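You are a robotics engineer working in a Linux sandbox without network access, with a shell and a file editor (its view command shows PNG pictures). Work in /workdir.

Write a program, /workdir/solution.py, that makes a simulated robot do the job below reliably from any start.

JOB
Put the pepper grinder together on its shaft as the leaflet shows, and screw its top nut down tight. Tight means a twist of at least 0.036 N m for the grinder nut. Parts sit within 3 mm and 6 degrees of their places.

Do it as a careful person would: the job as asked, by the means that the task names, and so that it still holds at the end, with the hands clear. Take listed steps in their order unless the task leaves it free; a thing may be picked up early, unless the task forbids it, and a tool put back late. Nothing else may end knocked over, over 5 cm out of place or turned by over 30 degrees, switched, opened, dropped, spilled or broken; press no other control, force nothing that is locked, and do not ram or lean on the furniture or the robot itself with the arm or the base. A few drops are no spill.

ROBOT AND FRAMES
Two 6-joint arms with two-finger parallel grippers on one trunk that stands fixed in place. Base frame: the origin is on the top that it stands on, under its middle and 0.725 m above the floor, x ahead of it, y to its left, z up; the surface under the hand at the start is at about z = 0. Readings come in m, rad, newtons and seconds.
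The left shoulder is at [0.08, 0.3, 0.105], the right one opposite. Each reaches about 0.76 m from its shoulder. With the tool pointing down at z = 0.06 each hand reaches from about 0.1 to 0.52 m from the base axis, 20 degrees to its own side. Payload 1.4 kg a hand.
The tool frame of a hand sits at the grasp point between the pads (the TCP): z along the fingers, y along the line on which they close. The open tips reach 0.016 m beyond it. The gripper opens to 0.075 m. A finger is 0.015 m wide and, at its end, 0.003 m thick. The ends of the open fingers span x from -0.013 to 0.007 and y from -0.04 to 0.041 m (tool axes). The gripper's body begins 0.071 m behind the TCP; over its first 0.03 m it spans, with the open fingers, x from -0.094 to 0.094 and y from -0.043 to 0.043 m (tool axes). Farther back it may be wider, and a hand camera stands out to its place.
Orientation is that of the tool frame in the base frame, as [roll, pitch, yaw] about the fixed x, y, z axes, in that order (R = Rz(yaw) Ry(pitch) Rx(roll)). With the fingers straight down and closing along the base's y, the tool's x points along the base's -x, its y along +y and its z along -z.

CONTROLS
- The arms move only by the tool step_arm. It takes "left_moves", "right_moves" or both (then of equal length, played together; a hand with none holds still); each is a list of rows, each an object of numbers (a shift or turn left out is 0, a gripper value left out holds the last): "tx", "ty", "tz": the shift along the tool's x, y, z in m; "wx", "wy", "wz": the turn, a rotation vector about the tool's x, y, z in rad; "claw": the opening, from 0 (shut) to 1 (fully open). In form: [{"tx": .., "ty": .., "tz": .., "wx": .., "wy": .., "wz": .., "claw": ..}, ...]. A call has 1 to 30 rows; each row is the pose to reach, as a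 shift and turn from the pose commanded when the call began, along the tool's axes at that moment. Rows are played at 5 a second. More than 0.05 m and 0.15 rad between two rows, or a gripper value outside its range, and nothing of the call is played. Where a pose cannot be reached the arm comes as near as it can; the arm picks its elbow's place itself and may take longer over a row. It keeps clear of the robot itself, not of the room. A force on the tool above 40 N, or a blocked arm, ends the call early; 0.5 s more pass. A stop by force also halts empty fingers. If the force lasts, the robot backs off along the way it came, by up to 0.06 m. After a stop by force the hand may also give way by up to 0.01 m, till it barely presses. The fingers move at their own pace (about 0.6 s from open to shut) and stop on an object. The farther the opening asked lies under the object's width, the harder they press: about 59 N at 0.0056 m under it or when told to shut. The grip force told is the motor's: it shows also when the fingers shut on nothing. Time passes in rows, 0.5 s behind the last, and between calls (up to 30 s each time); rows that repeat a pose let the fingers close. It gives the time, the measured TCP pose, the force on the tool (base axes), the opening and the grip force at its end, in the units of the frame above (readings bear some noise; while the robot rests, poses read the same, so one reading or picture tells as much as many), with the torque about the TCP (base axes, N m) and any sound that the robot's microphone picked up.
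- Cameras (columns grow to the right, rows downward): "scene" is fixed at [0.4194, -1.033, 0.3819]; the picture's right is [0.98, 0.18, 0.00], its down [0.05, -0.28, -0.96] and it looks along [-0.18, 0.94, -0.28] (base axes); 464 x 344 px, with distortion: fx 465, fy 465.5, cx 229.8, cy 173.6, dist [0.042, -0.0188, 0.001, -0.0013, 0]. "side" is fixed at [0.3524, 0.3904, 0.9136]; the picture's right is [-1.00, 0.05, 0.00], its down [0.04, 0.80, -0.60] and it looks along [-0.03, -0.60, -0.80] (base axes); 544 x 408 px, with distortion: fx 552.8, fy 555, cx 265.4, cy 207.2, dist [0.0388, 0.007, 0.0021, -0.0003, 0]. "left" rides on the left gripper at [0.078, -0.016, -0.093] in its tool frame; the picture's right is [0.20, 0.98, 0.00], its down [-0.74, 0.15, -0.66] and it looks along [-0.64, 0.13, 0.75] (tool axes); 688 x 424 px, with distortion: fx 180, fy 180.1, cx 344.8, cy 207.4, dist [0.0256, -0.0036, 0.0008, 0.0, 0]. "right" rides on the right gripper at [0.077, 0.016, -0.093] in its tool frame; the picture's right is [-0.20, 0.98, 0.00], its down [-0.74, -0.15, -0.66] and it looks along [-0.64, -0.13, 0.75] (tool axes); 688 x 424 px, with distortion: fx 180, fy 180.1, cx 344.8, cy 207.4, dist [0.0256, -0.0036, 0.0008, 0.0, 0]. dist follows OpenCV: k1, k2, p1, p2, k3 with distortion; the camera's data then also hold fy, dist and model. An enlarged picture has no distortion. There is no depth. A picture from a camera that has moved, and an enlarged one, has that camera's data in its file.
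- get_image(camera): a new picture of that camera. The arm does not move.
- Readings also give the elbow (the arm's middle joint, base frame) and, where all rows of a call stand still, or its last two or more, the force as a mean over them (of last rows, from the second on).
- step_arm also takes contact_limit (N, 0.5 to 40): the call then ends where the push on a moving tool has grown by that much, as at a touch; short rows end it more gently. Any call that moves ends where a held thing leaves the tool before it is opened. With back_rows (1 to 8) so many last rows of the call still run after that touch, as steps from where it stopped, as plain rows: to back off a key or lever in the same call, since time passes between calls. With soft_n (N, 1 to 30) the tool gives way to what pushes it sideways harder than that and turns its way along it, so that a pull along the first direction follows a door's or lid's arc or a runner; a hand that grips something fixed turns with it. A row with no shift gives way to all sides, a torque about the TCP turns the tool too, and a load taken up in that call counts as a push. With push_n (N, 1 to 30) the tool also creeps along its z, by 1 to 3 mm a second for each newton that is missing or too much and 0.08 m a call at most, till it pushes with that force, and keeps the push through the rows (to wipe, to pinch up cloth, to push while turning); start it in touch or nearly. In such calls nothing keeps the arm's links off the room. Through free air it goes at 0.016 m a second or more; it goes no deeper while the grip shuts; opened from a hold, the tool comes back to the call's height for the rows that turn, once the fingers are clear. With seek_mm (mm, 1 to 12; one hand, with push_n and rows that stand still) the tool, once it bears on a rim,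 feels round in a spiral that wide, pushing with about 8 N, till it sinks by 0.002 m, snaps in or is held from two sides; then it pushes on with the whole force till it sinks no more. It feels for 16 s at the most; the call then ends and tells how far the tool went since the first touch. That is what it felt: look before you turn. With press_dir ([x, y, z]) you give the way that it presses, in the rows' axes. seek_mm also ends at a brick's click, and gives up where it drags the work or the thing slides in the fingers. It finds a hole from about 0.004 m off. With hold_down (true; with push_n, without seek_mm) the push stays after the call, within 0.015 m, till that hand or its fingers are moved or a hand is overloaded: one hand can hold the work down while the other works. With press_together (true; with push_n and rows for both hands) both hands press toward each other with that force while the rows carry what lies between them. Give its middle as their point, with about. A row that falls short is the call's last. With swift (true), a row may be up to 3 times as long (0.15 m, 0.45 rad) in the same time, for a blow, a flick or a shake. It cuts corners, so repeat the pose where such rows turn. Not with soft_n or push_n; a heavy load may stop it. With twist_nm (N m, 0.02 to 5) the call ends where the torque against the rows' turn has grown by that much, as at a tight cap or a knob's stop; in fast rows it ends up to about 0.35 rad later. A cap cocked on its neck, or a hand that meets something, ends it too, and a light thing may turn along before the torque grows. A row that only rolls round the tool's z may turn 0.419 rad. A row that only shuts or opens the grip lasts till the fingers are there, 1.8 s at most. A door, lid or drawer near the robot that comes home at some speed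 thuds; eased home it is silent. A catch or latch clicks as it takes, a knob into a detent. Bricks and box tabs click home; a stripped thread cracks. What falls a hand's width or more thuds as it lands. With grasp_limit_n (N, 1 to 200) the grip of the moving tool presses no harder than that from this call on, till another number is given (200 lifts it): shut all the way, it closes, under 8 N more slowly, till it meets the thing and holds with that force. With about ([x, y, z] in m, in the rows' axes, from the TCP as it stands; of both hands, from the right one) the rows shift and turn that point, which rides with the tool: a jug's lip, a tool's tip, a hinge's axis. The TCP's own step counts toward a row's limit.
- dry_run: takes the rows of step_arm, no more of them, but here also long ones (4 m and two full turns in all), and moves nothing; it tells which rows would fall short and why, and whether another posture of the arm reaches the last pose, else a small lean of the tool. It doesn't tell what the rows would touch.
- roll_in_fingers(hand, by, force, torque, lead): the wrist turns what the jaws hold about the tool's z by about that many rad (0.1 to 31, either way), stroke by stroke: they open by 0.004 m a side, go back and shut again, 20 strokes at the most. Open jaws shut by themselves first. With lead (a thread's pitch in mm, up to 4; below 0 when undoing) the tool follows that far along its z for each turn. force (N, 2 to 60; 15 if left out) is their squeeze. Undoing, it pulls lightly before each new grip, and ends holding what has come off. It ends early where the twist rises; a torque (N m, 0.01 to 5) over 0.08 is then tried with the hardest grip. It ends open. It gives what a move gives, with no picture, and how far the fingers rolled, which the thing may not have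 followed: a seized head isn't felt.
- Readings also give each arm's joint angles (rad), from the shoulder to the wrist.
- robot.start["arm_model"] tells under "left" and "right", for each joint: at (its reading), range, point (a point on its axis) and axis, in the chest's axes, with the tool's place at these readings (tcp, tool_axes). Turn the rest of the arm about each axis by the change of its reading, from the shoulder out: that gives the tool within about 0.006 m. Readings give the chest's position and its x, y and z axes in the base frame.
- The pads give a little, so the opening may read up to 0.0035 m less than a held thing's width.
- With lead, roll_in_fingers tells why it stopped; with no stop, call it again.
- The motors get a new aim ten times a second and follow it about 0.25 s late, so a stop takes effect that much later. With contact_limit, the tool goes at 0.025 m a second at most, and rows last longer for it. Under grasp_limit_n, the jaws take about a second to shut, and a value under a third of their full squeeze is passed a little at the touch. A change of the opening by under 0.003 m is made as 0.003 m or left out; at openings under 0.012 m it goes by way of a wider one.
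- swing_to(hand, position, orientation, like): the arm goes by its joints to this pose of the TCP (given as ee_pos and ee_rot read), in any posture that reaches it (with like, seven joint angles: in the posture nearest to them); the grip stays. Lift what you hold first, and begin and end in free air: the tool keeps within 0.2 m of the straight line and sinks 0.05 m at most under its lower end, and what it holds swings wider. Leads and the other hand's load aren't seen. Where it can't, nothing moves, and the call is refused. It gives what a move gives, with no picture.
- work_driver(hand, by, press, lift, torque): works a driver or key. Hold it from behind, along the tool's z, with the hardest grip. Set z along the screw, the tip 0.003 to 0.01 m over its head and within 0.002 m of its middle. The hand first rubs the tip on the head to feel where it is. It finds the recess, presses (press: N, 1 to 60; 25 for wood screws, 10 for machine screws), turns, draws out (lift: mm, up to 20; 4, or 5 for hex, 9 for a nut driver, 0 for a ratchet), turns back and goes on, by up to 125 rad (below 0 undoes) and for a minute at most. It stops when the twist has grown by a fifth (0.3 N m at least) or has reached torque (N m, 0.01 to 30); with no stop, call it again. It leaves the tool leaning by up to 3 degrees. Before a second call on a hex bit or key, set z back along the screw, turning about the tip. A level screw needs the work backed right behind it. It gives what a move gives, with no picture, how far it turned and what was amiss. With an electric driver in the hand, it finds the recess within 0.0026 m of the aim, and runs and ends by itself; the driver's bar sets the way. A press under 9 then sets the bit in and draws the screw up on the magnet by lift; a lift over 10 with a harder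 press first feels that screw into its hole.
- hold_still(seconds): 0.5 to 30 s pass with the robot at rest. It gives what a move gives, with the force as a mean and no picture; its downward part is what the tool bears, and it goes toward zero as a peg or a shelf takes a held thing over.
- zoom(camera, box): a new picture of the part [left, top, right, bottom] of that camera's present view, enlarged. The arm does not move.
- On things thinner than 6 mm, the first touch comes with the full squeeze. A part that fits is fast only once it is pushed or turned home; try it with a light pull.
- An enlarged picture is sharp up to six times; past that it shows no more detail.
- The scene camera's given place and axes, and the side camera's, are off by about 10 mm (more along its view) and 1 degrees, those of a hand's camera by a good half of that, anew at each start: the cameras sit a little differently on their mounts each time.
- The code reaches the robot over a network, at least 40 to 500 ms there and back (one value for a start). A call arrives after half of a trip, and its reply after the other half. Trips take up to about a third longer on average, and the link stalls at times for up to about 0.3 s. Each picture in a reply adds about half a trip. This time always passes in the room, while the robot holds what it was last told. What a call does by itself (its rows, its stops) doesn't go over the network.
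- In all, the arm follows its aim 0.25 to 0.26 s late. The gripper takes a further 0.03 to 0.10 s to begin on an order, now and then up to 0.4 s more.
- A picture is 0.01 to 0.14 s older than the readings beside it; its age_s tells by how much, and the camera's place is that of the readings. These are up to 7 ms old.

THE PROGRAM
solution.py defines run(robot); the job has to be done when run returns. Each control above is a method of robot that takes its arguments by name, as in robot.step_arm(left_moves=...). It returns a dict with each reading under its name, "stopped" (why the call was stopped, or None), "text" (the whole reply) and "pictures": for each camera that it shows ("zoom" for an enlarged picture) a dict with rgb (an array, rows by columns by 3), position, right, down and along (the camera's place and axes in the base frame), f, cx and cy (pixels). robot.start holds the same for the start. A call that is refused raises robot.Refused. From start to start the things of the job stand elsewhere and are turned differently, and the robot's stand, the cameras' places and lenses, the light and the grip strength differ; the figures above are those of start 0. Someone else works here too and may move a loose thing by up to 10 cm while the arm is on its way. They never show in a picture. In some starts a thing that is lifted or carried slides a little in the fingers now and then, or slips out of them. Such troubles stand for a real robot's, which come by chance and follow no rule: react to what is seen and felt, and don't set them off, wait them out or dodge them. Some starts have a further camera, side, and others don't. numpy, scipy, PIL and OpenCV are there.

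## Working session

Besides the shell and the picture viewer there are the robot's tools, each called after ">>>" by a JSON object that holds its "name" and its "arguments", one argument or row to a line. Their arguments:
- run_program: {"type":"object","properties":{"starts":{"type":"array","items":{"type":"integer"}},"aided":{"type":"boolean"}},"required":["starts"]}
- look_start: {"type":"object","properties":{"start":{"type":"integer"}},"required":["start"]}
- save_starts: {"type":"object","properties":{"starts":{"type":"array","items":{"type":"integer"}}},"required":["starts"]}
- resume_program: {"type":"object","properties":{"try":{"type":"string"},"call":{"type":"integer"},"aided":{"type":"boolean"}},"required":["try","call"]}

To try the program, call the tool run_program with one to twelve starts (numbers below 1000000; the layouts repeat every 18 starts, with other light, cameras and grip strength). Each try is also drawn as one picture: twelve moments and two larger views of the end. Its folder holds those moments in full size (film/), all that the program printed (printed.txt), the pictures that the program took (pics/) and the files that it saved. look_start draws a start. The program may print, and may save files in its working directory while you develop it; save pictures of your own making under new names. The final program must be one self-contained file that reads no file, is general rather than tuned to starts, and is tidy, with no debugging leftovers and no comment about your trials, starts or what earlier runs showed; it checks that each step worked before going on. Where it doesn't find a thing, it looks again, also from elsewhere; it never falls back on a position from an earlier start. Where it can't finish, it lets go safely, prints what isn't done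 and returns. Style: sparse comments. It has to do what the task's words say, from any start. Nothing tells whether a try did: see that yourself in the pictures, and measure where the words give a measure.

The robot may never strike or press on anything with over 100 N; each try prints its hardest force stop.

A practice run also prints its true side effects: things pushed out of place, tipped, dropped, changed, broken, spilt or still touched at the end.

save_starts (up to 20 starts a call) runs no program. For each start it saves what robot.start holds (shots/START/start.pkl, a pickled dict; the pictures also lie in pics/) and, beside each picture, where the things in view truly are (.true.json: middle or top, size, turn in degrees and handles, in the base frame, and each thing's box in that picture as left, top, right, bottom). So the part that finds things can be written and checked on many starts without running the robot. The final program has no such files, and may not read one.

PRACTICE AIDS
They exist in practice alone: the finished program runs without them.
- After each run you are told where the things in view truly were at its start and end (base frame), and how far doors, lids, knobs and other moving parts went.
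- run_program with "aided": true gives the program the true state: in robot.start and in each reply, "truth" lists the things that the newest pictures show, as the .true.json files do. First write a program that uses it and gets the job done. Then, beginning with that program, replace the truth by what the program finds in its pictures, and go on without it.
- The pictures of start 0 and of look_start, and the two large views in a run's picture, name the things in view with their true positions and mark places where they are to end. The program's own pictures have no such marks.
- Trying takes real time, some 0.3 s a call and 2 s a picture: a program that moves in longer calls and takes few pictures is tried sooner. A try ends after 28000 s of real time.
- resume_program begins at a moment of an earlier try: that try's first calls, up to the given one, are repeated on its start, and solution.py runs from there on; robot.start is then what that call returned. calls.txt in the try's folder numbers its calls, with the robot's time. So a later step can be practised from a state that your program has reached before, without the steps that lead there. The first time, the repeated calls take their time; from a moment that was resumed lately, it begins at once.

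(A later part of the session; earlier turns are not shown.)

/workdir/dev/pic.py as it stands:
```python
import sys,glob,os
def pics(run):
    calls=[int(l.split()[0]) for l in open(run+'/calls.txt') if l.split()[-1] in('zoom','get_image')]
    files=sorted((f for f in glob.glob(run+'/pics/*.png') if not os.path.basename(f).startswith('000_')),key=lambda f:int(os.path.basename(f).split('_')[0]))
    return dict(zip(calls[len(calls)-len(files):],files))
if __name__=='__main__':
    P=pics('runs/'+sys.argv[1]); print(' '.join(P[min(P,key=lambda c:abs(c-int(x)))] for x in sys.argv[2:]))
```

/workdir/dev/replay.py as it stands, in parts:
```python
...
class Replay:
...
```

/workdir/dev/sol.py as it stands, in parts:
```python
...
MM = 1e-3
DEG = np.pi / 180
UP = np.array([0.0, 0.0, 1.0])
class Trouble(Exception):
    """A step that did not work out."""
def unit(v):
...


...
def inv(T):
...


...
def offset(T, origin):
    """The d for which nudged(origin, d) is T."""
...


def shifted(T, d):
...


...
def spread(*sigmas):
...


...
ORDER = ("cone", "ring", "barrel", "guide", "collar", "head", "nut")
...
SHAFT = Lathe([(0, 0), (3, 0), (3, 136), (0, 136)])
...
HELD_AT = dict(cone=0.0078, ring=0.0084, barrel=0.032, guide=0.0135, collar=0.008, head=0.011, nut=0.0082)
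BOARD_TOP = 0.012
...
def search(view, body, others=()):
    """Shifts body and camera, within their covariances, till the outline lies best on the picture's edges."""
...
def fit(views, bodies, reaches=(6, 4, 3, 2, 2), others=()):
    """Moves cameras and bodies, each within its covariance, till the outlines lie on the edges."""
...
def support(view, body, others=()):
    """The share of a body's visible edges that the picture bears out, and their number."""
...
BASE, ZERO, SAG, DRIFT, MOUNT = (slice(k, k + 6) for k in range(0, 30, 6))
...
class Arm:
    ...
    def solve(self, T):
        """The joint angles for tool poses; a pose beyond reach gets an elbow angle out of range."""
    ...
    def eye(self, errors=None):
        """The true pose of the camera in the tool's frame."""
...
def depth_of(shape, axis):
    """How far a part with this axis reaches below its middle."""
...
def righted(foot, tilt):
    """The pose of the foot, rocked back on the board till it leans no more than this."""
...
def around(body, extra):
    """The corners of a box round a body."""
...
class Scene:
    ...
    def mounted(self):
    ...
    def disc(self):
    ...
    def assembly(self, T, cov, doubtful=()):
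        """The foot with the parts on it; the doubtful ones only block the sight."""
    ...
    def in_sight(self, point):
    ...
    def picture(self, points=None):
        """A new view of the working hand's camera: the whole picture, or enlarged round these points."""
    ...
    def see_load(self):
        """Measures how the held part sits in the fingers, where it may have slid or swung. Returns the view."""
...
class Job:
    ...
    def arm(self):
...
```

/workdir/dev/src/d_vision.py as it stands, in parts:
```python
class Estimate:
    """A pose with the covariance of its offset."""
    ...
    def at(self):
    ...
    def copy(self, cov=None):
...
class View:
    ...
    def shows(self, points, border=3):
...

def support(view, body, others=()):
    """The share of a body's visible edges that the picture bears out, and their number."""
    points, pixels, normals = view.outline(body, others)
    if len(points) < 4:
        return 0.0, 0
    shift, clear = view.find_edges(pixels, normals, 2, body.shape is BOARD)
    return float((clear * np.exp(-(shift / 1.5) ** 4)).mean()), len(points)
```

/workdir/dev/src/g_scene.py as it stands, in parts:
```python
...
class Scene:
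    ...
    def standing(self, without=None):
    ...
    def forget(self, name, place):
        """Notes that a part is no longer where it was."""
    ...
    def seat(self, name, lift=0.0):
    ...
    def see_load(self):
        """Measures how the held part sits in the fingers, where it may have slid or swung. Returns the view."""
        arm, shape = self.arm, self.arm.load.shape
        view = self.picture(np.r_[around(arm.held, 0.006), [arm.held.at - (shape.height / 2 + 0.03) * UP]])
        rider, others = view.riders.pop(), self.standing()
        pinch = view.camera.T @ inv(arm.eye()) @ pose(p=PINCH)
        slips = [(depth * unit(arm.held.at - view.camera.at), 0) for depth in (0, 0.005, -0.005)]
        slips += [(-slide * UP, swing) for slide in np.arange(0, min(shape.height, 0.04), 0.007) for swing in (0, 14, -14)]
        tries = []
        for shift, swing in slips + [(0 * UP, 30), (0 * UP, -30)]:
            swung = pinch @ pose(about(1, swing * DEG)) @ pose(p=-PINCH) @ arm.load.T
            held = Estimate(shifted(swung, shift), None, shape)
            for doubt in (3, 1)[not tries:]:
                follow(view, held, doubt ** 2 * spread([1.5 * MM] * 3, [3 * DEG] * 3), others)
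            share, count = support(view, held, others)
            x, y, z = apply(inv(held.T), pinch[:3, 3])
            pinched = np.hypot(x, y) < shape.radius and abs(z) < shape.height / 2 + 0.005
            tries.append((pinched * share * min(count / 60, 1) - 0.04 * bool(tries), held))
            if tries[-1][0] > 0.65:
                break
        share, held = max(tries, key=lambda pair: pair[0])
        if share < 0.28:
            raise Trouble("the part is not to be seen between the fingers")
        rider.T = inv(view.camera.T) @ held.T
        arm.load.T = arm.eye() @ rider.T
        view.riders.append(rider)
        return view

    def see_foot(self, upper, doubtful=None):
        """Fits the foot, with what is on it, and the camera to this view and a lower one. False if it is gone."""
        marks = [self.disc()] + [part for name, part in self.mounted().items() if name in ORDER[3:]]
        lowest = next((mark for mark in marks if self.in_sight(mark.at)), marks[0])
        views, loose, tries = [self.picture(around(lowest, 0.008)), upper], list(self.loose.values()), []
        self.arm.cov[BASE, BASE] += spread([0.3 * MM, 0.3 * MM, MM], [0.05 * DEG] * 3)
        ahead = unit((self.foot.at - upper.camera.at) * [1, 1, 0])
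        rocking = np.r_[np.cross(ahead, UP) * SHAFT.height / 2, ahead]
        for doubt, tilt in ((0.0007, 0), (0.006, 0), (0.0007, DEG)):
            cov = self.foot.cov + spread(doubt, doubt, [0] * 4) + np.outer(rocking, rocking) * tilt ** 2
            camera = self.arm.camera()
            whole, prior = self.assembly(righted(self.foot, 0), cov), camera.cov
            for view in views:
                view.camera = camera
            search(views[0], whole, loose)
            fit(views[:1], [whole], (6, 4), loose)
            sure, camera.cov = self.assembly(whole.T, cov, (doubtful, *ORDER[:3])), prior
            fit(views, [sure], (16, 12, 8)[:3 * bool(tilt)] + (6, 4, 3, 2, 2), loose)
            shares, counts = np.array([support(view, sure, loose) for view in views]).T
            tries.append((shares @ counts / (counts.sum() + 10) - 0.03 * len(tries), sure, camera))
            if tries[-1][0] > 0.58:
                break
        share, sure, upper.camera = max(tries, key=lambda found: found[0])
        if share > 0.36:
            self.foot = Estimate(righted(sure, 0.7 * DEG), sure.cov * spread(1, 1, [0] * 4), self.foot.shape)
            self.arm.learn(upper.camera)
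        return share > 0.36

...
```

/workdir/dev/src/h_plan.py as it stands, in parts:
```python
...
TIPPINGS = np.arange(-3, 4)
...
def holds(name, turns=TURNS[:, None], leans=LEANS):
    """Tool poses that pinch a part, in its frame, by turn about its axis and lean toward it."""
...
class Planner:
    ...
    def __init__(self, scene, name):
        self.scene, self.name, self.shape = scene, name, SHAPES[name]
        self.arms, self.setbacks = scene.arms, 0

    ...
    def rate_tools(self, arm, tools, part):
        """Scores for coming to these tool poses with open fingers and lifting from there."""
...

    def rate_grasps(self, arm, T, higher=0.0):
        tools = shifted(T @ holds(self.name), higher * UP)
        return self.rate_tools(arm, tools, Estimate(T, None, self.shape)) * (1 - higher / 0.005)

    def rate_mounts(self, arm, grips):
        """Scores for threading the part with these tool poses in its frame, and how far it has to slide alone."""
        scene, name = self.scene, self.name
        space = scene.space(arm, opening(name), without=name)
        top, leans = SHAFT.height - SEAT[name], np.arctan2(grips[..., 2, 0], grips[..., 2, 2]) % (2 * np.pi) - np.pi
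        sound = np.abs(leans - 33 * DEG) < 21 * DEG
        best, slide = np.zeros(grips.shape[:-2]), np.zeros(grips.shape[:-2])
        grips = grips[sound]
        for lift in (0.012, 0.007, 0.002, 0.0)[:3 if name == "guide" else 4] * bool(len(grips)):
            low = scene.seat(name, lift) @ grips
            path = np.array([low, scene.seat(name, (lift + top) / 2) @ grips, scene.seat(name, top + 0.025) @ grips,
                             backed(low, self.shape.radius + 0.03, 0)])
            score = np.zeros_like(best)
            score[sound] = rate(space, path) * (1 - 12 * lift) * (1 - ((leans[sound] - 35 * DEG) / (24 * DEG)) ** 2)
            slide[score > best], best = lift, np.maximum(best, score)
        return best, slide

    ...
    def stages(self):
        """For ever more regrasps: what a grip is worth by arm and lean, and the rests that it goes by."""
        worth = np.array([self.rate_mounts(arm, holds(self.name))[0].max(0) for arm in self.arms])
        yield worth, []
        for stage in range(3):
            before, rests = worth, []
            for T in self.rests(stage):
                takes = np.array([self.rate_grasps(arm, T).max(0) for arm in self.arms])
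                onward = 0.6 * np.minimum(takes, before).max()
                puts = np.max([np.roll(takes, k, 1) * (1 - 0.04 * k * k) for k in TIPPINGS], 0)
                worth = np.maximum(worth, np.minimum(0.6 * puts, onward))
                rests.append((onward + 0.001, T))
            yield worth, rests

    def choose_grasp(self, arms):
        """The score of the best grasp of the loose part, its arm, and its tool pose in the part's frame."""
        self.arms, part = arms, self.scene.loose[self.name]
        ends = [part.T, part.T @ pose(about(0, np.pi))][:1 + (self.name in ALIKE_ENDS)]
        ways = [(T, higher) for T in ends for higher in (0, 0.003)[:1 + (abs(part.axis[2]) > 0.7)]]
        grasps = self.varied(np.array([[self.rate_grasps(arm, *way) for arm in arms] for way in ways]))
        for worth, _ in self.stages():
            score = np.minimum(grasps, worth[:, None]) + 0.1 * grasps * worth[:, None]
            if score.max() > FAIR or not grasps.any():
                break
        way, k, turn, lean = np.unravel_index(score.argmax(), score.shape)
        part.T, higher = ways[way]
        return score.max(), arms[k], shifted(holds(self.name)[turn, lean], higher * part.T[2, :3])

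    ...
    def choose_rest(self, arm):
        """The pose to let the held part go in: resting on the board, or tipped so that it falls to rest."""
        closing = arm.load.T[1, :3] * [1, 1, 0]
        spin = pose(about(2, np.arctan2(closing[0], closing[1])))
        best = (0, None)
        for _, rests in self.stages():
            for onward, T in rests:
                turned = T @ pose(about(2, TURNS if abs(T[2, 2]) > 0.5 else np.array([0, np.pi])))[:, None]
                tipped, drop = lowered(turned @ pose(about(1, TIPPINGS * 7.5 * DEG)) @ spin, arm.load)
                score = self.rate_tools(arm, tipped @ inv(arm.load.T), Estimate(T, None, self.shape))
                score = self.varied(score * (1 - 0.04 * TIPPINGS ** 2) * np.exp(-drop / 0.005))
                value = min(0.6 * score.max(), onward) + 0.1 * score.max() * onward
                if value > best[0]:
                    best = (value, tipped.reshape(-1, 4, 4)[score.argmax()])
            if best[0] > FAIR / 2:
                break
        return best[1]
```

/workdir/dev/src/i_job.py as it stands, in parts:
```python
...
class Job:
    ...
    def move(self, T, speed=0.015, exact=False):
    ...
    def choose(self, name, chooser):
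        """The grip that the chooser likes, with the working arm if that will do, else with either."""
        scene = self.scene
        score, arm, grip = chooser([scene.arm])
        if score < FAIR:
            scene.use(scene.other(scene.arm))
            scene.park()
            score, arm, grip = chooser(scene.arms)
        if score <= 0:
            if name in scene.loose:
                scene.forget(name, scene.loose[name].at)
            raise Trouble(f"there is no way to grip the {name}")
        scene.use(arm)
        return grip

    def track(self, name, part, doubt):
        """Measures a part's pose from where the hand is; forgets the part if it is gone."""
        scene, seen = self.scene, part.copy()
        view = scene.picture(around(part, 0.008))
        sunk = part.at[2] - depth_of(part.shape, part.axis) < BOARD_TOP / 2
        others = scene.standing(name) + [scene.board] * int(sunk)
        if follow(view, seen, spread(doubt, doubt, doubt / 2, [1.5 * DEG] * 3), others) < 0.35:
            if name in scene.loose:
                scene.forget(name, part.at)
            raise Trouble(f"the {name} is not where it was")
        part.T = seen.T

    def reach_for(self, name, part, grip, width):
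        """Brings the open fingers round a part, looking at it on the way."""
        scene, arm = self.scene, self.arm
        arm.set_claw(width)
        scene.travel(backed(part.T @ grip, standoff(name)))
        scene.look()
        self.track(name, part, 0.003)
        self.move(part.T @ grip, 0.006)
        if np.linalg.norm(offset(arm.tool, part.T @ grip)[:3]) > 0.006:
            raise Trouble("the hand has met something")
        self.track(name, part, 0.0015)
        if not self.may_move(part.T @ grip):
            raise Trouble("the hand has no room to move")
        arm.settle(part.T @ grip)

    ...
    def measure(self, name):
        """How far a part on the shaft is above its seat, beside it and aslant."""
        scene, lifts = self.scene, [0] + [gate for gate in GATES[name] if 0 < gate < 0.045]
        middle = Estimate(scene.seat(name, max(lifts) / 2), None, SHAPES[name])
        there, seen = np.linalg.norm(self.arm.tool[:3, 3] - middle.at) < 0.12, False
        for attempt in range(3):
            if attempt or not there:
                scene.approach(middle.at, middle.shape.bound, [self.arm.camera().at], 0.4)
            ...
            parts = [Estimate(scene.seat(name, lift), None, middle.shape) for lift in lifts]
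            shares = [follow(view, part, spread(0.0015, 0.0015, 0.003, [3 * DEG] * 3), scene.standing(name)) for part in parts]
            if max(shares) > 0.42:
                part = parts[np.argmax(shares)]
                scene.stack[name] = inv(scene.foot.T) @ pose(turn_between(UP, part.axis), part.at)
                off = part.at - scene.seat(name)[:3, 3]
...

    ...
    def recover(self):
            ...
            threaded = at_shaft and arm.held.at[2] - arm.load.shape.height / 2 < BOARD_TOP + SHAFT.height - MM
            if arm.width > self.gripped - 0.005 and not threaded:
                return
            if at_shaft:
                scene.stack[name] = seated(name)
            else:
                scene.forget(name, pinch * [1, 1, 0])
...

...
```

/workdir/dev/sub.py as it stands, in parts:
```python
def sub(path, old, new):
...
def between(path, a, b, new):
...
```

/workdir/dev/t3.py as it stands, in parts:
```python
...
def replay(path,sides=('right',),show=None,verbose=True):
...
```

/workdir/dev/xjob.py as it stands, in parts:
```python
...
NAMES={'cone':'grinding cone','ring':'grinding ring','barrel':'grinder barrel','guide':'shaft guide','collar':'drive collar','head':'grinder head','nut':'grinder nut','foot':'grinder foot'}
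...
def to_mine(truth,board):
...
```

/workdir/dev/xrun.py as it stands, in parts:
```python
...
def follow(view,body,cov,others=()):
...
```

```bash
cd /workdir && awk '$1>=1085 && $1<=1200' runs/030_start227/log.txt | cut -c1-260 | head -70; ls dev/t4*.py; cat dev/xjob.py | head -80
```

```text
1094   found guide [350.79 126.59  19.95] tilt 0 err [-0.23  0.13 -0.05] | truth [0.356, 0.134, 0.02] y-9.0 t0 share 0.81
1094 == step guide left  missing [] clock 2226 real 2946 cpu 510
1094   grip left lean 38
1099   track guide 0.76 moved [ 0.2  0.3 -0.4] err [ 0.   0.4 -0.5]
1101   track guide 0.75 moved [-0.4 -1.1 -0.2] err [-0.4 -0.8 -0.7]
1104   closed 46.7 30 N
1106    load 0.69/1 d[-0.4 -0.1 -0.6] 0.1deg
1106 == step guide left load missing [] clock 2248 real 2964 cpu 511
1106   mount score 0.96 lean 38 slide 2
1112   watch [-0.4 -0.5 80. ] true [ 0. -1. 80.] tilt [-0.1  0.1] 0 load 0.77/1 d[0. 0. 0.] 0.0deg foot 0.18/146 0.06/70 0.24/156 0.04/70 0.52/134 0.65/68 d[-0.4 -0.3] cam[0.2 0.2 0.9]
1120   watch [-2.4  1.5 63. ] true [ 0.  0. 58.] tilt [-0.  -0.1] 0 load 0.77/1 d[ 0.1  0.  -0.1] 0.0deg foot 0.15/229 0.29/84 0.15/229 0.28/86 0.34/216 0.68/91 d[ 1.5 -1. ] cam[-1.2  0.7  4. ]
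1128   watch [ 3.3 -1.7 63.1] true [ 4. -2. 56.] tilt [0.1 0.6] 1 load 0.76/1 d[ 0. -0. -0.] 0.6deg foot 0.20/177 0.30/92 0.20/177 0.30/93 0.30/154 0.62/114 d[-1.4  0.6] cam[ 1.1 -0.3  4.2]
1136   watch [ 7.8 -4.2 56.5] true [ 6. -3. 54.] tilt [14.6 -7.4] 16 load 0.64/27 d[ 0.5 -0.1 -1.1] 18.5deg foot 0.31/113 0.25/132 0.31/110 0.26/132 0.41/88 0.66/132 d[-2.7  1.4] cam[ 2.6 -0.9 -3.2]
1137   probe off [-6.6  3.1  7.9] [-0.5  1.   0.9] lift 59.3 F [2.6, -1.0, 9.4]
1139 !! trouble <run_path>.Trouble: the foot is not where it was width 46.7 shares [0.66] ['0.27/54', '0.29/139', '0.32/41', '0.36/136', '0.31/45', '0.32/129'] | truth [0.312, -0.045, 0.158] y35.0 t1
1139 == step guide left load missing ['foot'] clock 2294 real 3081 cpu 521
1140 == step guide left load missing ['foot'] clock 2298 real 3087 cpu 521
1141 !! trouble <run_path>.Trouble: the arm fell short on its way width 46.7 shares [] None | truth [0.293, -0.024, 0.166] y33.0 t4
1141 == step guide left load missing ['foot'] clock 2299 real 3090 cpu 521
1142 == step guide left load missing ['foot'] clock 2300 real 3092 cpu 521
1146   look 0.86/142 [ 0.66 -1.15 -3.75  0.32  0.37 -0.05]
1154   found foot [315.98 -56.8   80.  ] tilt 0 err [-0.3  -0.21 -0.  ] | truth [0.321, -0.049, 0.08] y-89.0 t0 share 0.76
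1154 == step guide left load missing [] clock 2315 real 3117 cpu 524
1154   mount score 0.00 lean 57 slide 0
1154   rest (array([ 283.54, -237.64,   22.18]), array([ 0.  , -0.13,  0.99]))
1159    load 0.61/27 d[-1.8  0.   2.2] 0.6deg
1167 == step guide left  missing ['guide'] clock 2344 real 3158 cpu 530
1178   found guide [ 283.8  -236.93   19.95] tilt 0 err [ 0.26 -0.29 -0.05] | truth [0.288, -0.229, 0.02] y-13.0 t0 share 0.76
1178 == step guide left  missing [] clock 2359 real 3175 cpu 535
1178   grip left lean 45
1183   track guide 0.75 moved [-0.2  0.  -0. ] err [ 0.  -0.3 -0.1]
1185   track guide 0.76 moved [2.2 1.2 0.1] err [ 2.3  0.9 -0. ]
1187   closed 46.9 30 N
1189    load 0.80/1 d[-0.2  0.1  0.1] 0.1deg
1189 == step guide left load missing [] clock 2381 real 3190 cpu 536
1189   mount score 0.82 lean 45 slide 2
1195   watch [ 1.2 -2.5 77.9] true [ 0. -1. 78.] tilt [-0.1 -0. ] 0 load 0.78/1 d[ 0.1 -0.1 -0.1] 0.1deg foot 0.74/93 0.55/62 d[-1.   0.8] cam[-0.3 -0.3  0.4]
dev/t4.py
dev/t40.py
dev/t41.py
dev/t42.py


# ---- dev only
import pickle, time, traceback
from PIL import Image
NAMES={'cone':'grinding cone','ring':'grinding ring','barrel':'grinder barrel','guide':'shaft guide','collar':'drive collar','head':'grinder head','nut':'grinder nut','foot':'grinder foot'}
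np.set_printoptions(precision=2,suppress=True,linewidth=200)
LOG=open('log.txt','w')
def log(*a): print(*a,file=LOG,flush=True)
class Spy:
    def __init__(s,robot):
        s.r=robot; s.start=robot.start; s.Refused=robot.Refused; s.truth={t['name']:t for t in robot.start.get('truth',[])}; s.n=0; s.tag=''; s.last=robot.start; s.keep={}; s.lastmove=''
    def __getattr__(s,name):
        f=getattr(s.r,name)
        def g(**kw):
            r=f(**kw); s.n+=1
            for t in r.get('truth') or []:
                o=s.truth.get(t['name'])
                if o and np.linalg.norm(np.subtract(o['centre'],t['centre']))>.006 and t['name']!=s.tag: log('   MOVED',s.n,t['name'],o['centre'],t['centre'],t.get('tilt'))
                s.truth[t['name']]=t
            if name=='step_arm': s.lastmove=r['text']
            if 'clock' in r: s.last=r
            if r.get('stopped') and 'torque grew' not in r['stopped']: log('   STOP',s.n,r['stopped'][:110])
            if 'sound' in r.get('text',''): log('   SOUND',s.n,[l for l in r['text'].split('\n') if 'sound' in l])
            return r
        return g
    def save(s): pickle.dump(dict(truth=s.truth,**s.keep),open('data.pkl','wb'))
def pack(v):
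    pk=lambda e:(e.T,(e.shape.centres,e.shape.radii) if isinstance(e.shape,Balls) else None)
    return dict(jpg=cv2.imencode('.png',v.rgb)[1],f=v.f,c=v.c,bulge=v.bulge,T=v.camera.T,cov=v.camera.cov,riders=[(r.T,(r.shape.pieces[1].corners[:,1].min()+.0002)*2) for r in v.riders],blockers=[pk(b) for b in v.blockers])
def unpack(d):
    v=View(dict(rgb=cv2.imdecode(d['jpg'],1),f=d['f'][0],fy=d['f'][1],cx=d['c'][0]+.5,cy=d['c'][1]+.5),Estimate(d['T'],d['cov']),[Estimate(T,None,Balls(*b) if b else SHEET) for T,b in d['blockers']],[Estimate(T,None,gripper_shape(w,.0006)) for T,w in d['riders']])
    v.bulge=d['bulge']; return v
def overlay(view,bodies,name,others=()):
    im=view.rgb.copy()
    for b in bodies:
        P,u,n=view.outline(b,(*bodies,*others),gap=6)
        if len(P)<2: continue
        s,c=view.find_edges(u,n,2,b.shape is BOARD)
        for p,ss,cc in zip(u,s,c): cv2.circle(im,tuple(np.round(p*8).astype(int)),8,(0,0,255) if cc>.3 and abs(ss)<1.2 else (255,0,0),-1,cv2.LINE_AA,3)
    Image.fromarray(im[::-1,::-1]).save(name+'.jpg',quality=88)
def to_mine(truth,board):
    b=truth['grinder board']; B=pose(about(2,b['yaw']*DEG),b['centre'][:2]+[0])
    if board.T[:3,0]@B[:3,0]<0: B=B@pose(about(2,np.pi))
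    return board.T@inv(B)
def fixed_zoom(robot,cam,P,k=6):
    p=robot.start['pictures'].get(cam)
    if p is None: return
    u=View(p,Estimate(camera_pose(p))).project(np.array(P)); size=np.array(p['rgb'].shape[1::-1]); h=size/k/2; u=np.clip(u,h,size-h)
    r=robot.zoom(camera=cam,box=[int(round(x)) for x in np.r_[u-h,u+h]]); Image.fromarray(r['pictures']['zoom']['rgb']).save(f'f_{robot.n:03d}_{robot.tag}_{cam}.jpg')
```

```bash
cd /workdir && ls -d runs/02[789]_* runs/030_* | while read d; do echo -n "$d:$(ls $d/pics 2>/dev/null | wc -l) "; done; echo; df -h /workdir | tail -1
cat > dev/t50.py <<'E'
"""see_foot hypotheses on recorded watch events: every hypothesis is evaluated and stored"""
exec(open('/workdir/dev/replay.py').read())
def hyps(self, upper, doubtful=None):
    marks = [self.disc()] + [part for name, part in self.mounted().items() if name in ORDER[3:]]
    lowest = next((mark for mark in marks if self.in_sight(mark.at)), marks[0])
    views, loose, tries = [self.picture(around(lowest, 0.008)), upper], list(self.loose.values()), {}
    self.arm.cov[BASE, BASE] += spread([0.3 * MM, 0.3 * MM, MM], [0.05 * DEG] * 3)
    ahead = unit((self.foot.at - upper.camera.at) * [1, 1, 0])
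    rocking = np.r_[np.cross(ahead, UP) * SHAFT.height / 2, ahead]
    for key,(doubt, tilt, led, wide) in dict(a=(0.0007, 0,1,()), w=(0.006, 0,1,()), t=(0.0007, DEG,1,(16,12,8)), d=(0.0007,0,0,()), D=(0.0007,0,0,(12,8)), s=(0.0007,0,2,()), W=(0.0007,0,1,(16,12,8))).items():
        if key!='a' and tries['a'][0]>.62: break
        cov = self.foot.cov + spread(doubt, doubt, [0] * 4) + np.outer(rocking, rocking) * tilt ** 2
        camera = self.arm.camera(); c0=camera.T
        whole, prior = self.assembly(righted(self.foot, 0), cov, (doubtful, *ORDER[:3]) if led==2 else ()), camera.cov
        for view in views: view.camera = camera
        if led:
            search(views[0], whole, loose); fit(views[:1], [whole], (6, 4), loose)
        sure, camera.cov = self.assembly(whole.T, cov, (doubtful, *ORDER[:3])), prior
        fit(views, [sure], wide + (6, 4, 3, 2, 2), loose)
        shares, counts = np.array([support(view, sure, loose) for view in views]).T
        held=camera.T@inv(self.arm.eye())@self.arm.load.T
        d=offset(camera.T,c0)
        tries[key]=(shares @ counts / (counts.sum() + 10), shares, counts, held[:3,3]-righted(sure,.7*DEG)[:3,3], d, float(d@np.linalg.solve(prior,d)))
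    return tries
out=[]
for run in sys.argv[2:]:
    R=Replay(run)
    for e in R.events:
        if e['kind']!='watch' or 'truth' not in e: continue
        job=R.job(e['call']); n=job.todo[0]
        try: v=job.scene.see_load()
        except Trouble: continue
        t=hyps(job.scene,v); M=to_mine(e['truth'],job.scene.board)
        true=M[:3,:3]@(np.array(e['truth'][NAMES[n]]['centre'])-e['truth'][NAMES['foot']]['centre'])
        out.append((run,e['call'],n,t,true))
pickle.dump(out,open(sys.argv[1],'wb'))
E
(time python dev/t50.py /tmp/sf_a.pkl 030_start227 030_start216 030_start217 030_start218 030_start221 030_start226 030_start233 029_start201 029_start202 029_start204 029_start206 > /tmp/a.txt 2>&1 &) ; time python dev/t50.py /tmp/sf_b.pkl 029_start207 029_start210 029_start211 029_start212 028_start100 028_start101 028_start104 028_start105 028_start107 028_start114 028_start96 2>&1 | tail -5; cat /tmp/a.txt
```

```text
runs/028_start100:428 runs/028_start101:364 runs/028_start103:334 runs/028_start104:614 runs/028_start105:384 runs/028_start107:436 runs/028_start114:428 runs/028_start96:460 runs/029_start201:400 runs/029_start202:396 runs/029_start204:410 runs/029_start206:428 runs/029_start207:420 runs/029_start210:364 runs/029_start211:524 runs/029_start212:508 runs/030_start216:566 runs/030_start217:612 runs/030_start218:490 runs/030_start221:534 runs/030_start223:264 runs/030_start226:524 runs/030_start227:912 runs/030_start233:540 
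/dev/vda        252G  4.9G   77G   6% /
real	6m14.504s
user	5m51.634s
sys	0m16.016s
```

```bash
cd /workdir && sleep 45; cat /tmp/a.txt; cat > dev/t51.py <<'E'
import pickle,numpy as np
np.set_printoptions(precision=1,suppress=True,linewidth=200)
D=pickle.load(open('/tmp/sf_a.pkl','rb'))+pickle.load(open('/tmp/sf_b.pkl','rb'))
print(len(D),'events; first share quantiles',np.round(np.quantile([d[3]['a'][0] for d in D],[.01,.05,.1,.25,.5]),2).tolist())
E=np.array([d[3]['a'][3]-d[4] for d in D if d[3]['a'][0]>.62])*1e3
print('good: err std',E.std(0),'mean',E.mean(0),'max',np.abs(E).max(0),'chi2 q',np.quantile([d[3]['a'][5] for d in D if d[3]['a'][0]>.62],[.5,.9,.99]))
for run,call,n,t,true in D:
    if t['a'][0]<.58:
        print(run[1:3]+run[9:],call,n,' | '.join('%s %.2f e%.1f/%.1f x%.0f'%(k,v[0],np.linalg.norm((v[3]-true)[:2])*1e3,(v[3]-true)[2]*1e3,v[5]) for k,v in t.items()))
E
python dev/t51.py
```

```text
Traceback (most recent call last):
  File "/workdir/dev/t51.py", line 3, in <module>
    D=pickle.load(open('/tmp/sf_a.pkl','rb'))+pickle.load(open('/tmp/sf_b.pkl','rb'))
                  ~~~~^^^^^^^^^^^^^^^^^^^^^^
FileNotFoundError: [Errno 2] No such file or directory: '/tmp/sf_a.pkl'
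```

```bash
cd /workdir && while pgrep -f t50.py >/dev/null; do sleep 5; done; cat /tmp/a.txt; python dev/t51.py
```

```text
564 events; first share quantiles [0.32, 0.56, 0.59, 0.64, 0.69]
good: err std [0.9 0.9 0.8] mean [-0.  -0.1 -0. ] max [ 7.6  9.5 11.4] chi2 q [ 0.9  3.9 10.6]
30227 1110 guide a 0.13 e4.2/0.9 x10 | w 0.17 e5.6/1.5 x8 | t 0.54 e0.6/-0.1 x1 | d 0.54 e0.5/-0.1 x1 | D 0.54 e0.6/-0.1 x1 | s 0.54 e0.5/-0.1 x1 | W 0.54 e0.8/-0.0 x1
30227 1118 guide a 0.18 e2.9/0.1 x14 | w 0.18 e3.0/0.5 x12 | t 0.43 e2.8/5.0 x15 | d 0.65 e0.2/-0.2 x0 | D 0.65 e0.2/-0.2 x0 | s 0.65 e0.2/-0.3 x0 | W 0.42 e2.8/4.9 x16
30227 1126 guide a 0.23 e3.1/3.9 x14 | w 0.23 e3.1/4.0 x11 | t 0.42 e0.7/7.0 x16 | d 0.44 e3.1/2.8 x1 | D 0.43 e2.1/-0.3 x11 | s 0.51 e1.4/1.7 x3 | W 0.46 e0.3/5.2 x8
30227 1134 guide a 0.27 e2.6/4.3 x5 | w 0.27 e2.3/4.1 x3 | t 0.54 e2.2/2.5 x16 | d 0.46 e1.0/3.8 x4 | D 0.46 e1.0/3.8 x4 | s 0.34 e5.7/0.7 x11 | W 0.54 e2.1/2.5 x16
30216 542 collar a 0.57 e2.1/-0.8 x8 | w 0.58 e2.4/-0.7 x9 | t 0.56 e1.9/-0.9 x5 | d 0.51 e1.5/-0.3 x3 | D 0.55 e1.7/-1.0 x3 | s 0.61 e2.6/-0.6 x17 | W 0.57 e2.1/-0.8 x8
30217 422 ring a 0.58 e0.0/0.8 x1 | w 0.58 e0.1/0.8 x1 | t 0.58 e0.1/0.7 x1 | d 0.58 e0.1/0.7 x1 | D 0.57 e0.1/0.7 x1 | s 0.58 e0.1/0.7 x1 | W 0.58 e0.0/0.8 x1
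30217 667 head a 0.57 e3.5/1.7 x9 | w 0.57 e3.5/1.7 x7 | t 0.58 e3.5/1.8 x8 | d 0.58 e3.5/1.8 x16 | D 0.58 e3.5/1.8 x16 | s 0.57 e3.5/1.7 x8 | W 0.58 e3.5/1.7 x9
30217 673 head a 0.47 e0.8/0.7 x36 | w 0.57 e3.1/-1.6 x81 | t 0.57 e0.8/-0.8 x17 | d 0.46 e2.2/0.2 x9 | D 0.46 e2.2/0.2 x8 | s 0.48 e1.1/0.4 x44 | W 0.58 e0.6/-0.8 x16
30217 677 head a 0.58 e3.0/-1.6 x1 | w 0.58 e3.1/-1.7 x1 | t 0.58 e3.1/-1.6 x1 | d 0.58 e3.2/-1.7 x2 | D 0.58 e3.2/-1.7 x2 | s 0.58 e3.1/-1.7 x2 | W 0.58 e3.0/-1.6 x1
30218 515 head a 0.57 e1.9/0.1 x1 | w 0.57 e1.9/0.1 x1 | t 0.58 e2.2/-1.0 x4 | d 0.57 e1.9/0.1 x1 | D 0.57 e1.9/0.0 x2 | s 0.57 e1.9/0.1 x1 | W 0.59 e2.2/-1.0 x6
30226 253 barrel a 0.57 e1.8/0.2 x7 | w 0.57 e1.8/0.2 x7 | t 0.57 e1.4/0.2 x3 | d 0.18 e0.8/0.3 x3 | D 0.58 e1.8/0.1 x6 | s 0.58 e1.8/0.2 x7 | W 0.58 e1.8/0.2 x7
30226 572 nut a 0.48 e1.0/0.7 x0 | w 0.48 e1.0/0.7 x0 | t 0.60 e1.6/-0.0 x1 | d 0.58 e2.1/-0.1 x13 | D 0.59 e2.1/-0.1 x13 | s 0.58 e2.2/-0.2 x13 | W 0.59 e2.1/-0.2 x12
30226 576 nut a 0.47 e1.2/-0.0 x1 | w 0.47 e1.1/0.1 x1 | t 0.57 e1.7/-0.7 x0 | d 0.49 e1.7/-0.8 x1 | D 0.56 e2.3/-1.0 x15 | s 0.56 e2.4/-1.0 x16 | W 0.56 e2.3/-1.0 x15
30233 405 head a 0.55 e2.3/1.7 x10 | w 0.55 e2.3/1.8 x9 | t 0.56 e2.3/1.7 x4 | d 0.55 e2.4/1.7 x8 | D 0.61 e2.3/1.3 x16 | s 0.68 e2.7/1.6 x31 | W 0.54 e2.3/1.6 x10
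29201 413 nut a 0.47 e2.2/-0.4 x2 | w 0.45 e2.4/-0.5 x2 | t 0.48 e2.6/-0.7 x2 | d 0.45 e2.6/-0.8 x2 | D 0.45 e2.6/-0.8 x1 | s 0.45 e2.6/-0.8 x2 | W 0.46 e2.5/-0.7 x4
29201 421 nut a 0.57 e0.7/0.1 x3 | w 0.57 e0.7/0.1 x3 | t 0.57 e0.6/0.1 x2 | d 0.57 e0.8/0.0 x1 | D 0.57 e0.8/0.0 x1 | s 0.57 e0.8/0.0 x2 | W 0.57 e0.7/0.1 x3
29202 405 nut a 0.52 e3.8/-0.3 x10 | w 0.51 e3.8/-0.3 x10 | t 0.51 e3.7/-0.4 x7 | d 0.50 e2.9/-0.4 x0 | D 0.50 e2.9/-0.4 x0 | s 0.52 e2.9/-0.4 x0 | W 0.52 e3.8/-0.3 x10
29202 412 nut a 0.58 e3.3/-0.2 x1 | w 0.58 e3.2/-0.2 x1 | t 0.58 e3.3/-0.2 x1 | d 0.49 e4.1/-0.1 x10 | D 0.39 e6.0/0.1 x5 | s 0.58 e3.1/-0.2 x2 | W 0.58 e3.3/-0.2 x1
29204 261 guide a 0.54 e1.2/0.4 x0 | w 0.54 e1.2/0.4 x0 | t 0.52 e1.3/0.4 x0 | d 0.52 e1.3/0.4 x1 | D 0.52 e1.3/0.4 x1 | s 0.53 e1.3/0.4 x1 | W 0.52 e1.2/0.4 x0
29204 306 collar a 0.58 e1.9/1.0 x24 | w 0.58 e1.9/1.1 x23 | t 0.58 e1.9/1.0 x23 | d 0.54 e1.6/0.9 x16 | D 0.54 e1.6/0.9 x16 | s 0.54 e1.6/0.9 x17 | W 0.58 e1.9/1.1 x24
29206 266 guide a 0.46 e1.3/0.5 x2 | w 0.47 e1.3/0.5 x2 | t 0.47 e1.1/0.5 x1 | d 0.47 e1.3/0.5 x1 | D 0.46 e1.3/0.5 x1 | s 0.48 e1.6/0.8 x3 | W 0.47 e1.3/0.5 x2
29206 352 collar a 0.56 e1.8/-2.3 x4 | w 0.56 e1.8/-2.3 x3 | t 0.54 e2.1/-2.6 x3 | d 0.55 e0.7/0.8 x3 | D 0.55 e0.7/0.8 x3 | s 0.56 e0.7/0.9 x4 | W 0.49 e1.9/-2.3 x2
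29206 461 nut a 0.55 e1.4/-0.2 x5 | w 0.55 e1.4/-0.2 x5 | t 0.55 e1.8/-0.2 x1 | d 0.55 e1.5/-0.2 x1 | D 0.55 e1.5/-0.2 x1 | s 0.60 e0.9/1.2 x2 | W 0.55 e1.4/-0.2 x5
29207 437 nut a 0.55 e1.2/1.0 x3 | w 0.54 e1.2/1.0 x2 | t 0.56 e1.1/1.0 x3 | d 0.40 e1.1/0.7 x11 | D 0.54 e1.2/1.0 x2 | s 0.55 e1.2/1.0 x3 | W 0.55 e1.2/1.0 x3
29210 242 guide a 0.54 e0.4/-1.0 x4 | w 0.54 e0.4/-1.0 x4 | t 0.62 e0.6/0.4 x3 | d 0.53 e0.9/-1.1 x1 | D 0.62 e1.0/0.2 x3 | s 0.62 e0.9/0.3 x3 | W 0.61 e0.5/0.4 x3
29210 290 collar a 0.44 e1.5/-0.8 x18 | w 0.44 e1.5/-0.8 x18 | t 0.64 e1.8/-0.4 x3 | d 0.31 e3.3/-1.9 x3 | D 0.44 e1.8/-1.0 x16 | s 0.67 e2.0/-0.5 x7 | W 0.64 e1.8/-0.4 x3
29210 388 nut a 0.55 e0.9/0.3 x4 | w 0.55 e0.9/0.3 x4 | t 0.55 e2.4/-1.0 x4 | d 0.56 e2.4/-1.0 x6 | D 0.56 e2.4/-1.0 x7 | s 0.56 e2.4/-1.0 x7 | W 0.56 e2.3/-1.0 x8
29211 427 collar a 0.55 e1.7/1.4 x12 | w 0.55 e1.7/1.5 x11 | t 0.53 e2.0/1.4 x6 | d 0.55 e2.1/1.4 x9 | D 0.55 e2.1/1.4 x9 | s 0.64 e2.2/1.3 x23 | W 0.52 e1.9/1.4 x5
29211 431 collar a 0.48 e1.3/0.8 x7 | w 0.48 e1.3/0.8 x6 | t 0.69 e0.4/-0.2 x9 | d 0.45 e1.4/0.9 x14 | D 0.45 e1.4/0.9 x14 | s 0.66 e0.9/-0.5 x15 | W 0.69 e0.6/-0.2 x17
29211 481 head a 0.46 e2.0/0.2 x7 | w 0.46 e1.9/0.1 x8 | t 0.64 e1.1/-0.7 x4 | d 0.44 e2.5/0.5 x5 | D 0.48 e2.0/0.2 x9 | s 0.59 e0.7/-1.1 x17 | W 0.64 e1.2/-0.7 x5
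29211 612 nut a 0.25 e1.4/-0.0 x12 | w 0.26 e1.3/-0.1 x12 | t 0.65 e0.7/-0.3 x4 | d 0.65 e0.9/-0.4 x9 | D 0.65 e0.9/-0.4 x9 | s 0.66 e0.9/-0.4 x10 | W 0.65 e0.8/-0.3 x7
29211 617 nut a 0.33 e2.0/0.7 x7 | w 0.33 e2.4/0.8 x10 | t 0.68 e0.9/-0.5 x1 | d 0.49 e0.9/-0.4 x10 | D 0.49 e0.9/-0.4 x10 | s 0.68 e0.8/-0.5 x6 | W 0.67 e0.7/-0.5 x5
29211 625 nut a 0.31 e0.7/0.8 x6 | w 0.33 e1.1/0.9 x4 | t 0.67 e1.1/-0.3 x0 | d 0.67 e1.3/-0.3 x3 | D 0.67 e1.3/-0.3 x4 | s 0.67 e1.3/-0.3 x4 | W 0.66 e1.3/-0.3 x3
29212 352 collar a 0.54 e1.3/0.7 x13 | w 0.54 e1.4/0.7 x13 | t 0.54 e1.3/0.7 x11 | d 0.57 e0.2/-0.6 x2 | D 0.50 e0.3/0.4 x3 | s 0.52 e1.0/0.6 x8 | W 0.54 e1.3/0.7 x13
29212 399 head a 0.47 e0.4/0.9 x2 | w 0.47 e0.4/0.9 x2 | t 0.47 e0.3/0.9 x2 | d 0.32 e0.6/-0.8 x1 | D 0.47 e0.5/0.8 x2 | s 0.47 e0.5/0.8 x2 | W 0.47 e0.4/0.8 x2
29212 576 nut a 0.49 e0.8/-0.7 x4 | w 0.49 e0.8/-0.7 x3 | t 0.54 e1.1/0.8 x10 | d 0.30 e1.2/0.0 x4 | D 0.49 e0.9/-0.7 x3 | s 0.53 e0.9/0.7 x8 | W 0.53 e1.0/0.8 x10
28100 294 guide a 0.56 e0.2/0.4 x5 | w 0.56 e0.2/0.4 x4 | t 0.56 e0.3/0.4 x2 | d 0.56 e0.1/0.3 x4 | D 0.56 e0.1/0.3 x4 | s 0.56 e0.1/0.3 x5 | W 0.56 e0.2/0.4 x5
28100 380 head a 0.57 e1.3/-0.2 x1 | w 0.57 e1.3/-0.2 x1 | t 0.56 e1.3/-0.2 x1 | d 0.57 e1.3/-0.3 x1 | D 0.57 e1.3/-0.3 x1 | s 0.56 e1.3/-0.2 x1 | W 0.57 e1.3/-0.2 x1
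28101 318 head a 0.43 e2.0/1.8 x4 | w 0.43 e1.9/1.8 x3 | t 0.48 e2.5/1.8 x5 | d 0.43 e2.0/1.8 x4 | D 0.43 e2.0/1.8 x4 | s 0.42 e2.0/1.9 x5 | W 0.43 e2.0/1.8 x4
28104 431 head a 0.45 e0.6/1.1 x9 | w 0.46 e0.6/1.0 x9 | t 0.65 e0.9/0.6 x2 | d 0.43 e2.2/-0.4 x4 | D 0.65 e0.4/0.6 x10 | s 0.65 e0.5/0.6 x10 | W 0.66 e0.4/0.6 x10
28104 667 nut a 0.56 e0.7/-0.2 x1 | w 0.56 e0.7/-0.2 x1 | t 0.52 e1.9/-1.7 x2 | d 0.34 e0.7/-0.5 x1 | D 0.52 e2.0/-1.6 x4 | s 0.56 e0.7/-0.3 x1 | W 0.52 e2.0/-1.6 x3
28105 394 nut a 0.55 e1.1/0.2 x3 | w 0.55 e1.1/0.2 x3 | t 0.55 e2.7/-1.2 x6 | d 0.55 e2.7/-1.2 x10 | D 0.55 e2.7/-1.2 x11 | s 0.55 e1.2/0.2 x3 | W 0.55 e2.7/-1.2 x10
2896 416 head a 0.57 e0.3/0.3 x3 | w 0.57 e0.3/0.3 x3 | t 0.58 e0.2/0.2 x1 | d 0.57 e0.3/0.2 x3 | D 0.57 e0.3/0.2 x3 | s 0.57 e0.3/0.3 x3 | W 0.57 e0.3/0.3 x3
2896 460 nut a 0.57 e0.9/-1.0 x2 | w 0.57 e0.9/-1.0 x2 | t 0.57 e0.7/-1.0 x0 | d 0.57 e0.9/-1.0 x1 | D 0.57 e0.9/-1.0 x1 | s 0.57 e0.9/-1.0 x1 | W 0.57 e0.9/-1.0 x2
```

```bash
cd /workdir && cat > /tmp/e.py <<'E'
exec(open('/workdir/dev/sub.py').read())
# see_foot: a second hypothesis led by the sure edges
sub('g_scene.py','''        for doubt, tilt in ((0.0007, 0), (0.006, 0), (0.0007, DEG)):
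''','''        unsure = (doubtful, *ORDER[:3])
        for ignored, doubt, tilt in (((), 0.0007, 0), (unsure, 0.0007, 0), ((), 0.006, 0), ((), 0.0007, DEG)):
''')
sub('g_scene.py','self.assembly(righted(self.foot, 0), cov), camera.cov','self.assembly(righted(self.foot, 0), cov, ignored), camera.cov')
sub('g_scene.py','self.assembly(whole.T, cov, (doubtful, *ORDER[:3])), prior','self.assembly(whole.T, cov, unsure), prior')
sub('g_scene.py','(counts.sum() + 10) - 0.03 * len(tries)','(counts.sum() + 10) - 0.02 * len(tries)')
# support of something that hardly shows
sub('d_vision.py','''def support(view, body, others=()):''','''def evidence(view, body, others=()):
    """A body's support, counting for less where little of it shows."""
    share, count = support(view, body, others)
    return share * min(count / 60, 1)


def support(view, body, others=()):''')
sub('g_scene.py','''            share, count = support(view, held, others)
''','')
sub('g_scene.py','pinched * share * min(count / 60, 1) - 0.04','pinched * evidence(view, held, others) - 0.04')
between('i_job.py','''            shares = [follow(view, part, spread(0.0015, 0.0015, 0.003''','''                scene.stack[name] = inv(scene.foot.T)''','''            for part in parts:
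                follow(view, part, spread(0.0015, 0.0015, 0.003, [3 * DEG] * 3), scene.standing(name))
            lowest = scene.seat(name, -0.0035)[2, 3]
            shares = [evidence(view, part, scene.standing(name)) * (part.at[2] > lowest) for part in parts]
            if max(shares) > 0.42:
                part = parts[np.argmax(shares)]
''')
# track: second try with more doubt on the tilt
between('i_job.py','''        scene, seen = self.scene, part.copy()
''','''    def reach_for''','''        scene = self.scene
        view = scene.picture(around(part, 0.008))
        sunk = part.at[2] - depth_of(part.shape, part.axis) < BOARD_TOP / 2
        others = scene.standing(name) + [scene.board] * int(sunk)
        tries = []
        for tilt in (1.5, 6):
            seen = part.copy()
            share = follow(view, seen, spread(doubt, doubt, doubt / 2, [tilt * DEG] * 3), others)
            tries.append((share - 0.1 * len(tries), seen))
        share, seen = max(tries, key=lambda pair: pair[0])
        if share < 0.35:
            if name in scene.loose:
                scene.forget(name, part.at)
            raise Trouble(f"the {name} is not where it was")
        part.T = seen.T

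''')
# recover: rise from the shaft's tip
sub('i_job.py','''            if arm.width > self.gripped - 0.005 and not threaded:
                return
''','''            if arm.width > self.gripped - 0.005 and not threaded:
                if at_shaft:
                    arm.move(shifted(arm.tool, 0.02 * UP), rest=1)
                return
''')
# planner: pinch height, tipping
between('h_plan.py','''    def rate_grasps(self''','''    def rate_mounts''','''    def grasps(self, T, higher=0.0):
        """Tool poses that pinch the part where it rests, not too near the ground."""
        height = depth_of(self.shape, T[:3, 2]) + (HELD_AT[self.name] - self.shape.height / 2) * T[2, 2]
        return shifted(T @ holds(self.name), (higher + max(0.0075 - height, 0)) * UP)

    def rate_grasps(self, arm, T, higher=0.0):
        return self.rate_tools(arm, self.grasps(T, higher), Estimate(T, None, self.shape)) * (1 - higher / 0.005)

    def rate_tippings(self, T):
        """How surely the part falls back to this rest from each tipping."""
        limit = abs(np.arctan2(self.shape.height / 2, self.shape.radius) - np.pi / 2 * (abs(T[2, 2]) > 0.5))
        return np.maximum(1 - (TIPPINGS * 7.5 * DEG / limit) ** 2, 0)

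''')
sub('h_plan.py','np.max([np.roll(takes, k, 1) * (1 - 0.04 * k * k) for k in TIPPINGS], 0)','np.max([np.roll(takes, k, 1) * sure for k, sure in zip(TIPPINGS, self.rate_tippings(T))], 0)')
sub('h_plan.py','score * (1 - 0.04 * TIPPINGS ** 2) * np.exp','score * self.rate_tippings(T) * np.exp')
sub('h_plan.py','shifted(holds(self.name)[turn, lean], higher * part.T[2, :3])','inv(part.T) @ self.grasps(part.T, higher)[turn, lean]')
sub('h_plan.py','self.arms, self.setbacks = scene.arms, 0','self.arms, self.setbacks, self.regrasps = scene.arms, 0, 0')
sub('i_job.py','''        scene, arm = self.scene, self.arm
        rest = self.planners[name].choose_rest(arm)
''','''        scene, arm, planner = self.scene, self.arm, self.planners[name]
        planner.regrasps += 1
        planner.setbacks += planner.regrasps > 3
        rest = planner.choose_rest(arm)
''')
E
python /tmp/e.py && bash dev/build.sh dev/xjob.py dev/xrun.py && python dev/lint.py; cat dev/t20.py
```

```text
undefined []
unused []
unread attrs []
unknown attrs ['Refused', 'as_matrix', 'as_rotvec', 'choice', 'default_rng', 'dijkstra', 'equations', 'from_euler', 'from_matrix', 'from_rotvec', 'get_image', 'neighbors', 'simplices', 'start', 'step_arm', 'uniform']
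lines 2097 long []
from ds import *
REC={}
for f in ('dev/rec_collar.pkl','dev/rec_ring.pkl'):
    for i,n,T,s in pickle.load(open(f,'rb')): REC[i,n]=T
class R: pass
def scene_of(D):
    r=R(); r.start=pickle.load(open(f"shots/{D['i']}/start.pkl",'rb')); sc=Scene(r)
    sc.board=D['B']; sc.leaflet=Estimate(D['leaflet'],None,SHEET)
    for a in sc.arms: a.calibrated=True
    sc.foot=Estimate(pose(p=[*D['P']['foot'][:2],.08]),None,SHAPES['foot'])
    for n in ORDER:
        p=Estimate(REC[D['i'],n],None,SHAPES[n])
        if n in ALIKE_ENDS and p.axis[2]<0: p.T=p.T@pose(about(0,np.pi))
        rest=rest_of(sc.board,p); p.T=pose(level_frame(p.axis),p.at) if rest is None else rest
        sc.loose[n]=p
    return sc
def parked(sc,arm):
    keep=sc.arm; sc.arm=arm; arm.q=sc.parking()[0]; sc.arm=keep
def lean_of(g): return (np.arctan2(g[2,0],g[2,2])%(2*np.pi)-np.pi)/DEG
if __name__=='__main__':
  for D in sets([int(x) for x in sys.argv[1:]]):
    sc=scene_of(D); t0=time.time(); line='%2d(%2d) foot %s '%(D['i']%18,D['i'],sc.foot.at[:2])
    for n in ORDER:
        line+='| '+n
        for k in range(4):
            pl=Planner(sc,n); s,arm,g=pl.choose_grasp(sc.arms[:1])
            if s<=.15:
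                for a in sc.arms: parked(sc,a)
                s2,arm2,g2=pl.choose_grasp(sc.arms); line+=' (r%.2f)'%s; s,arm,g=s2,arm2,g2
            line+=' %s%.2f/%.0f'%(arm.side[0],s,lean_of(g))
            if s<=0: line+=' FAIL'; del sc.loose[n]; break
            sc.arm=arm; arm.load=Estimate(inv(g),None,SHAPES[n]); del sc.loose[n]
            m,g2,slide=pl.choose_mount(arm)
            if m>.03: line+=' m%.2f s%.0f'%(m,slide*1e3); arm.load=None; break
            P=pl.choose_rest(arm); arm.load=None
            if P is None: line+=' NOREST'; break
            ax=UP if P[2,2]>.7 else unit(P[:3,2]*[1,1,0]); T=pose(level_frame(ax),[*P[:2,3],BOARD_TOP+depth_of(SHAPES[n],ax)])
            line+=' put(%.0f>%.0f)'%(angle(P[:3,2],UP)/DEG,angle(T[:3,2],UP)/DEG); sc.loose[n]=Estimate(T,None,SHAPES[n])
        sc.stack[n]=inv(sc.foot.T)@sc.seat(n); line+=' '
    H=np.arange(-180,180,5)*DEG
    for L in (15,22,30,38,45):
        g=holds('nut',H,L*DEG); line+=' L%d:%d'%(L,5*(rate(sc.space(sc.arm,.028,without='nut'),np.array([sc.seat('nut',l)@g for l in (0,.007)]))>.4).sum())
    print(line.replace('r1.08/38 m0.98 s0','.').replace('r1.09/38 m0.99 s0','.'),'%.0fs'%(time.time()-t0),flush=True)
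```

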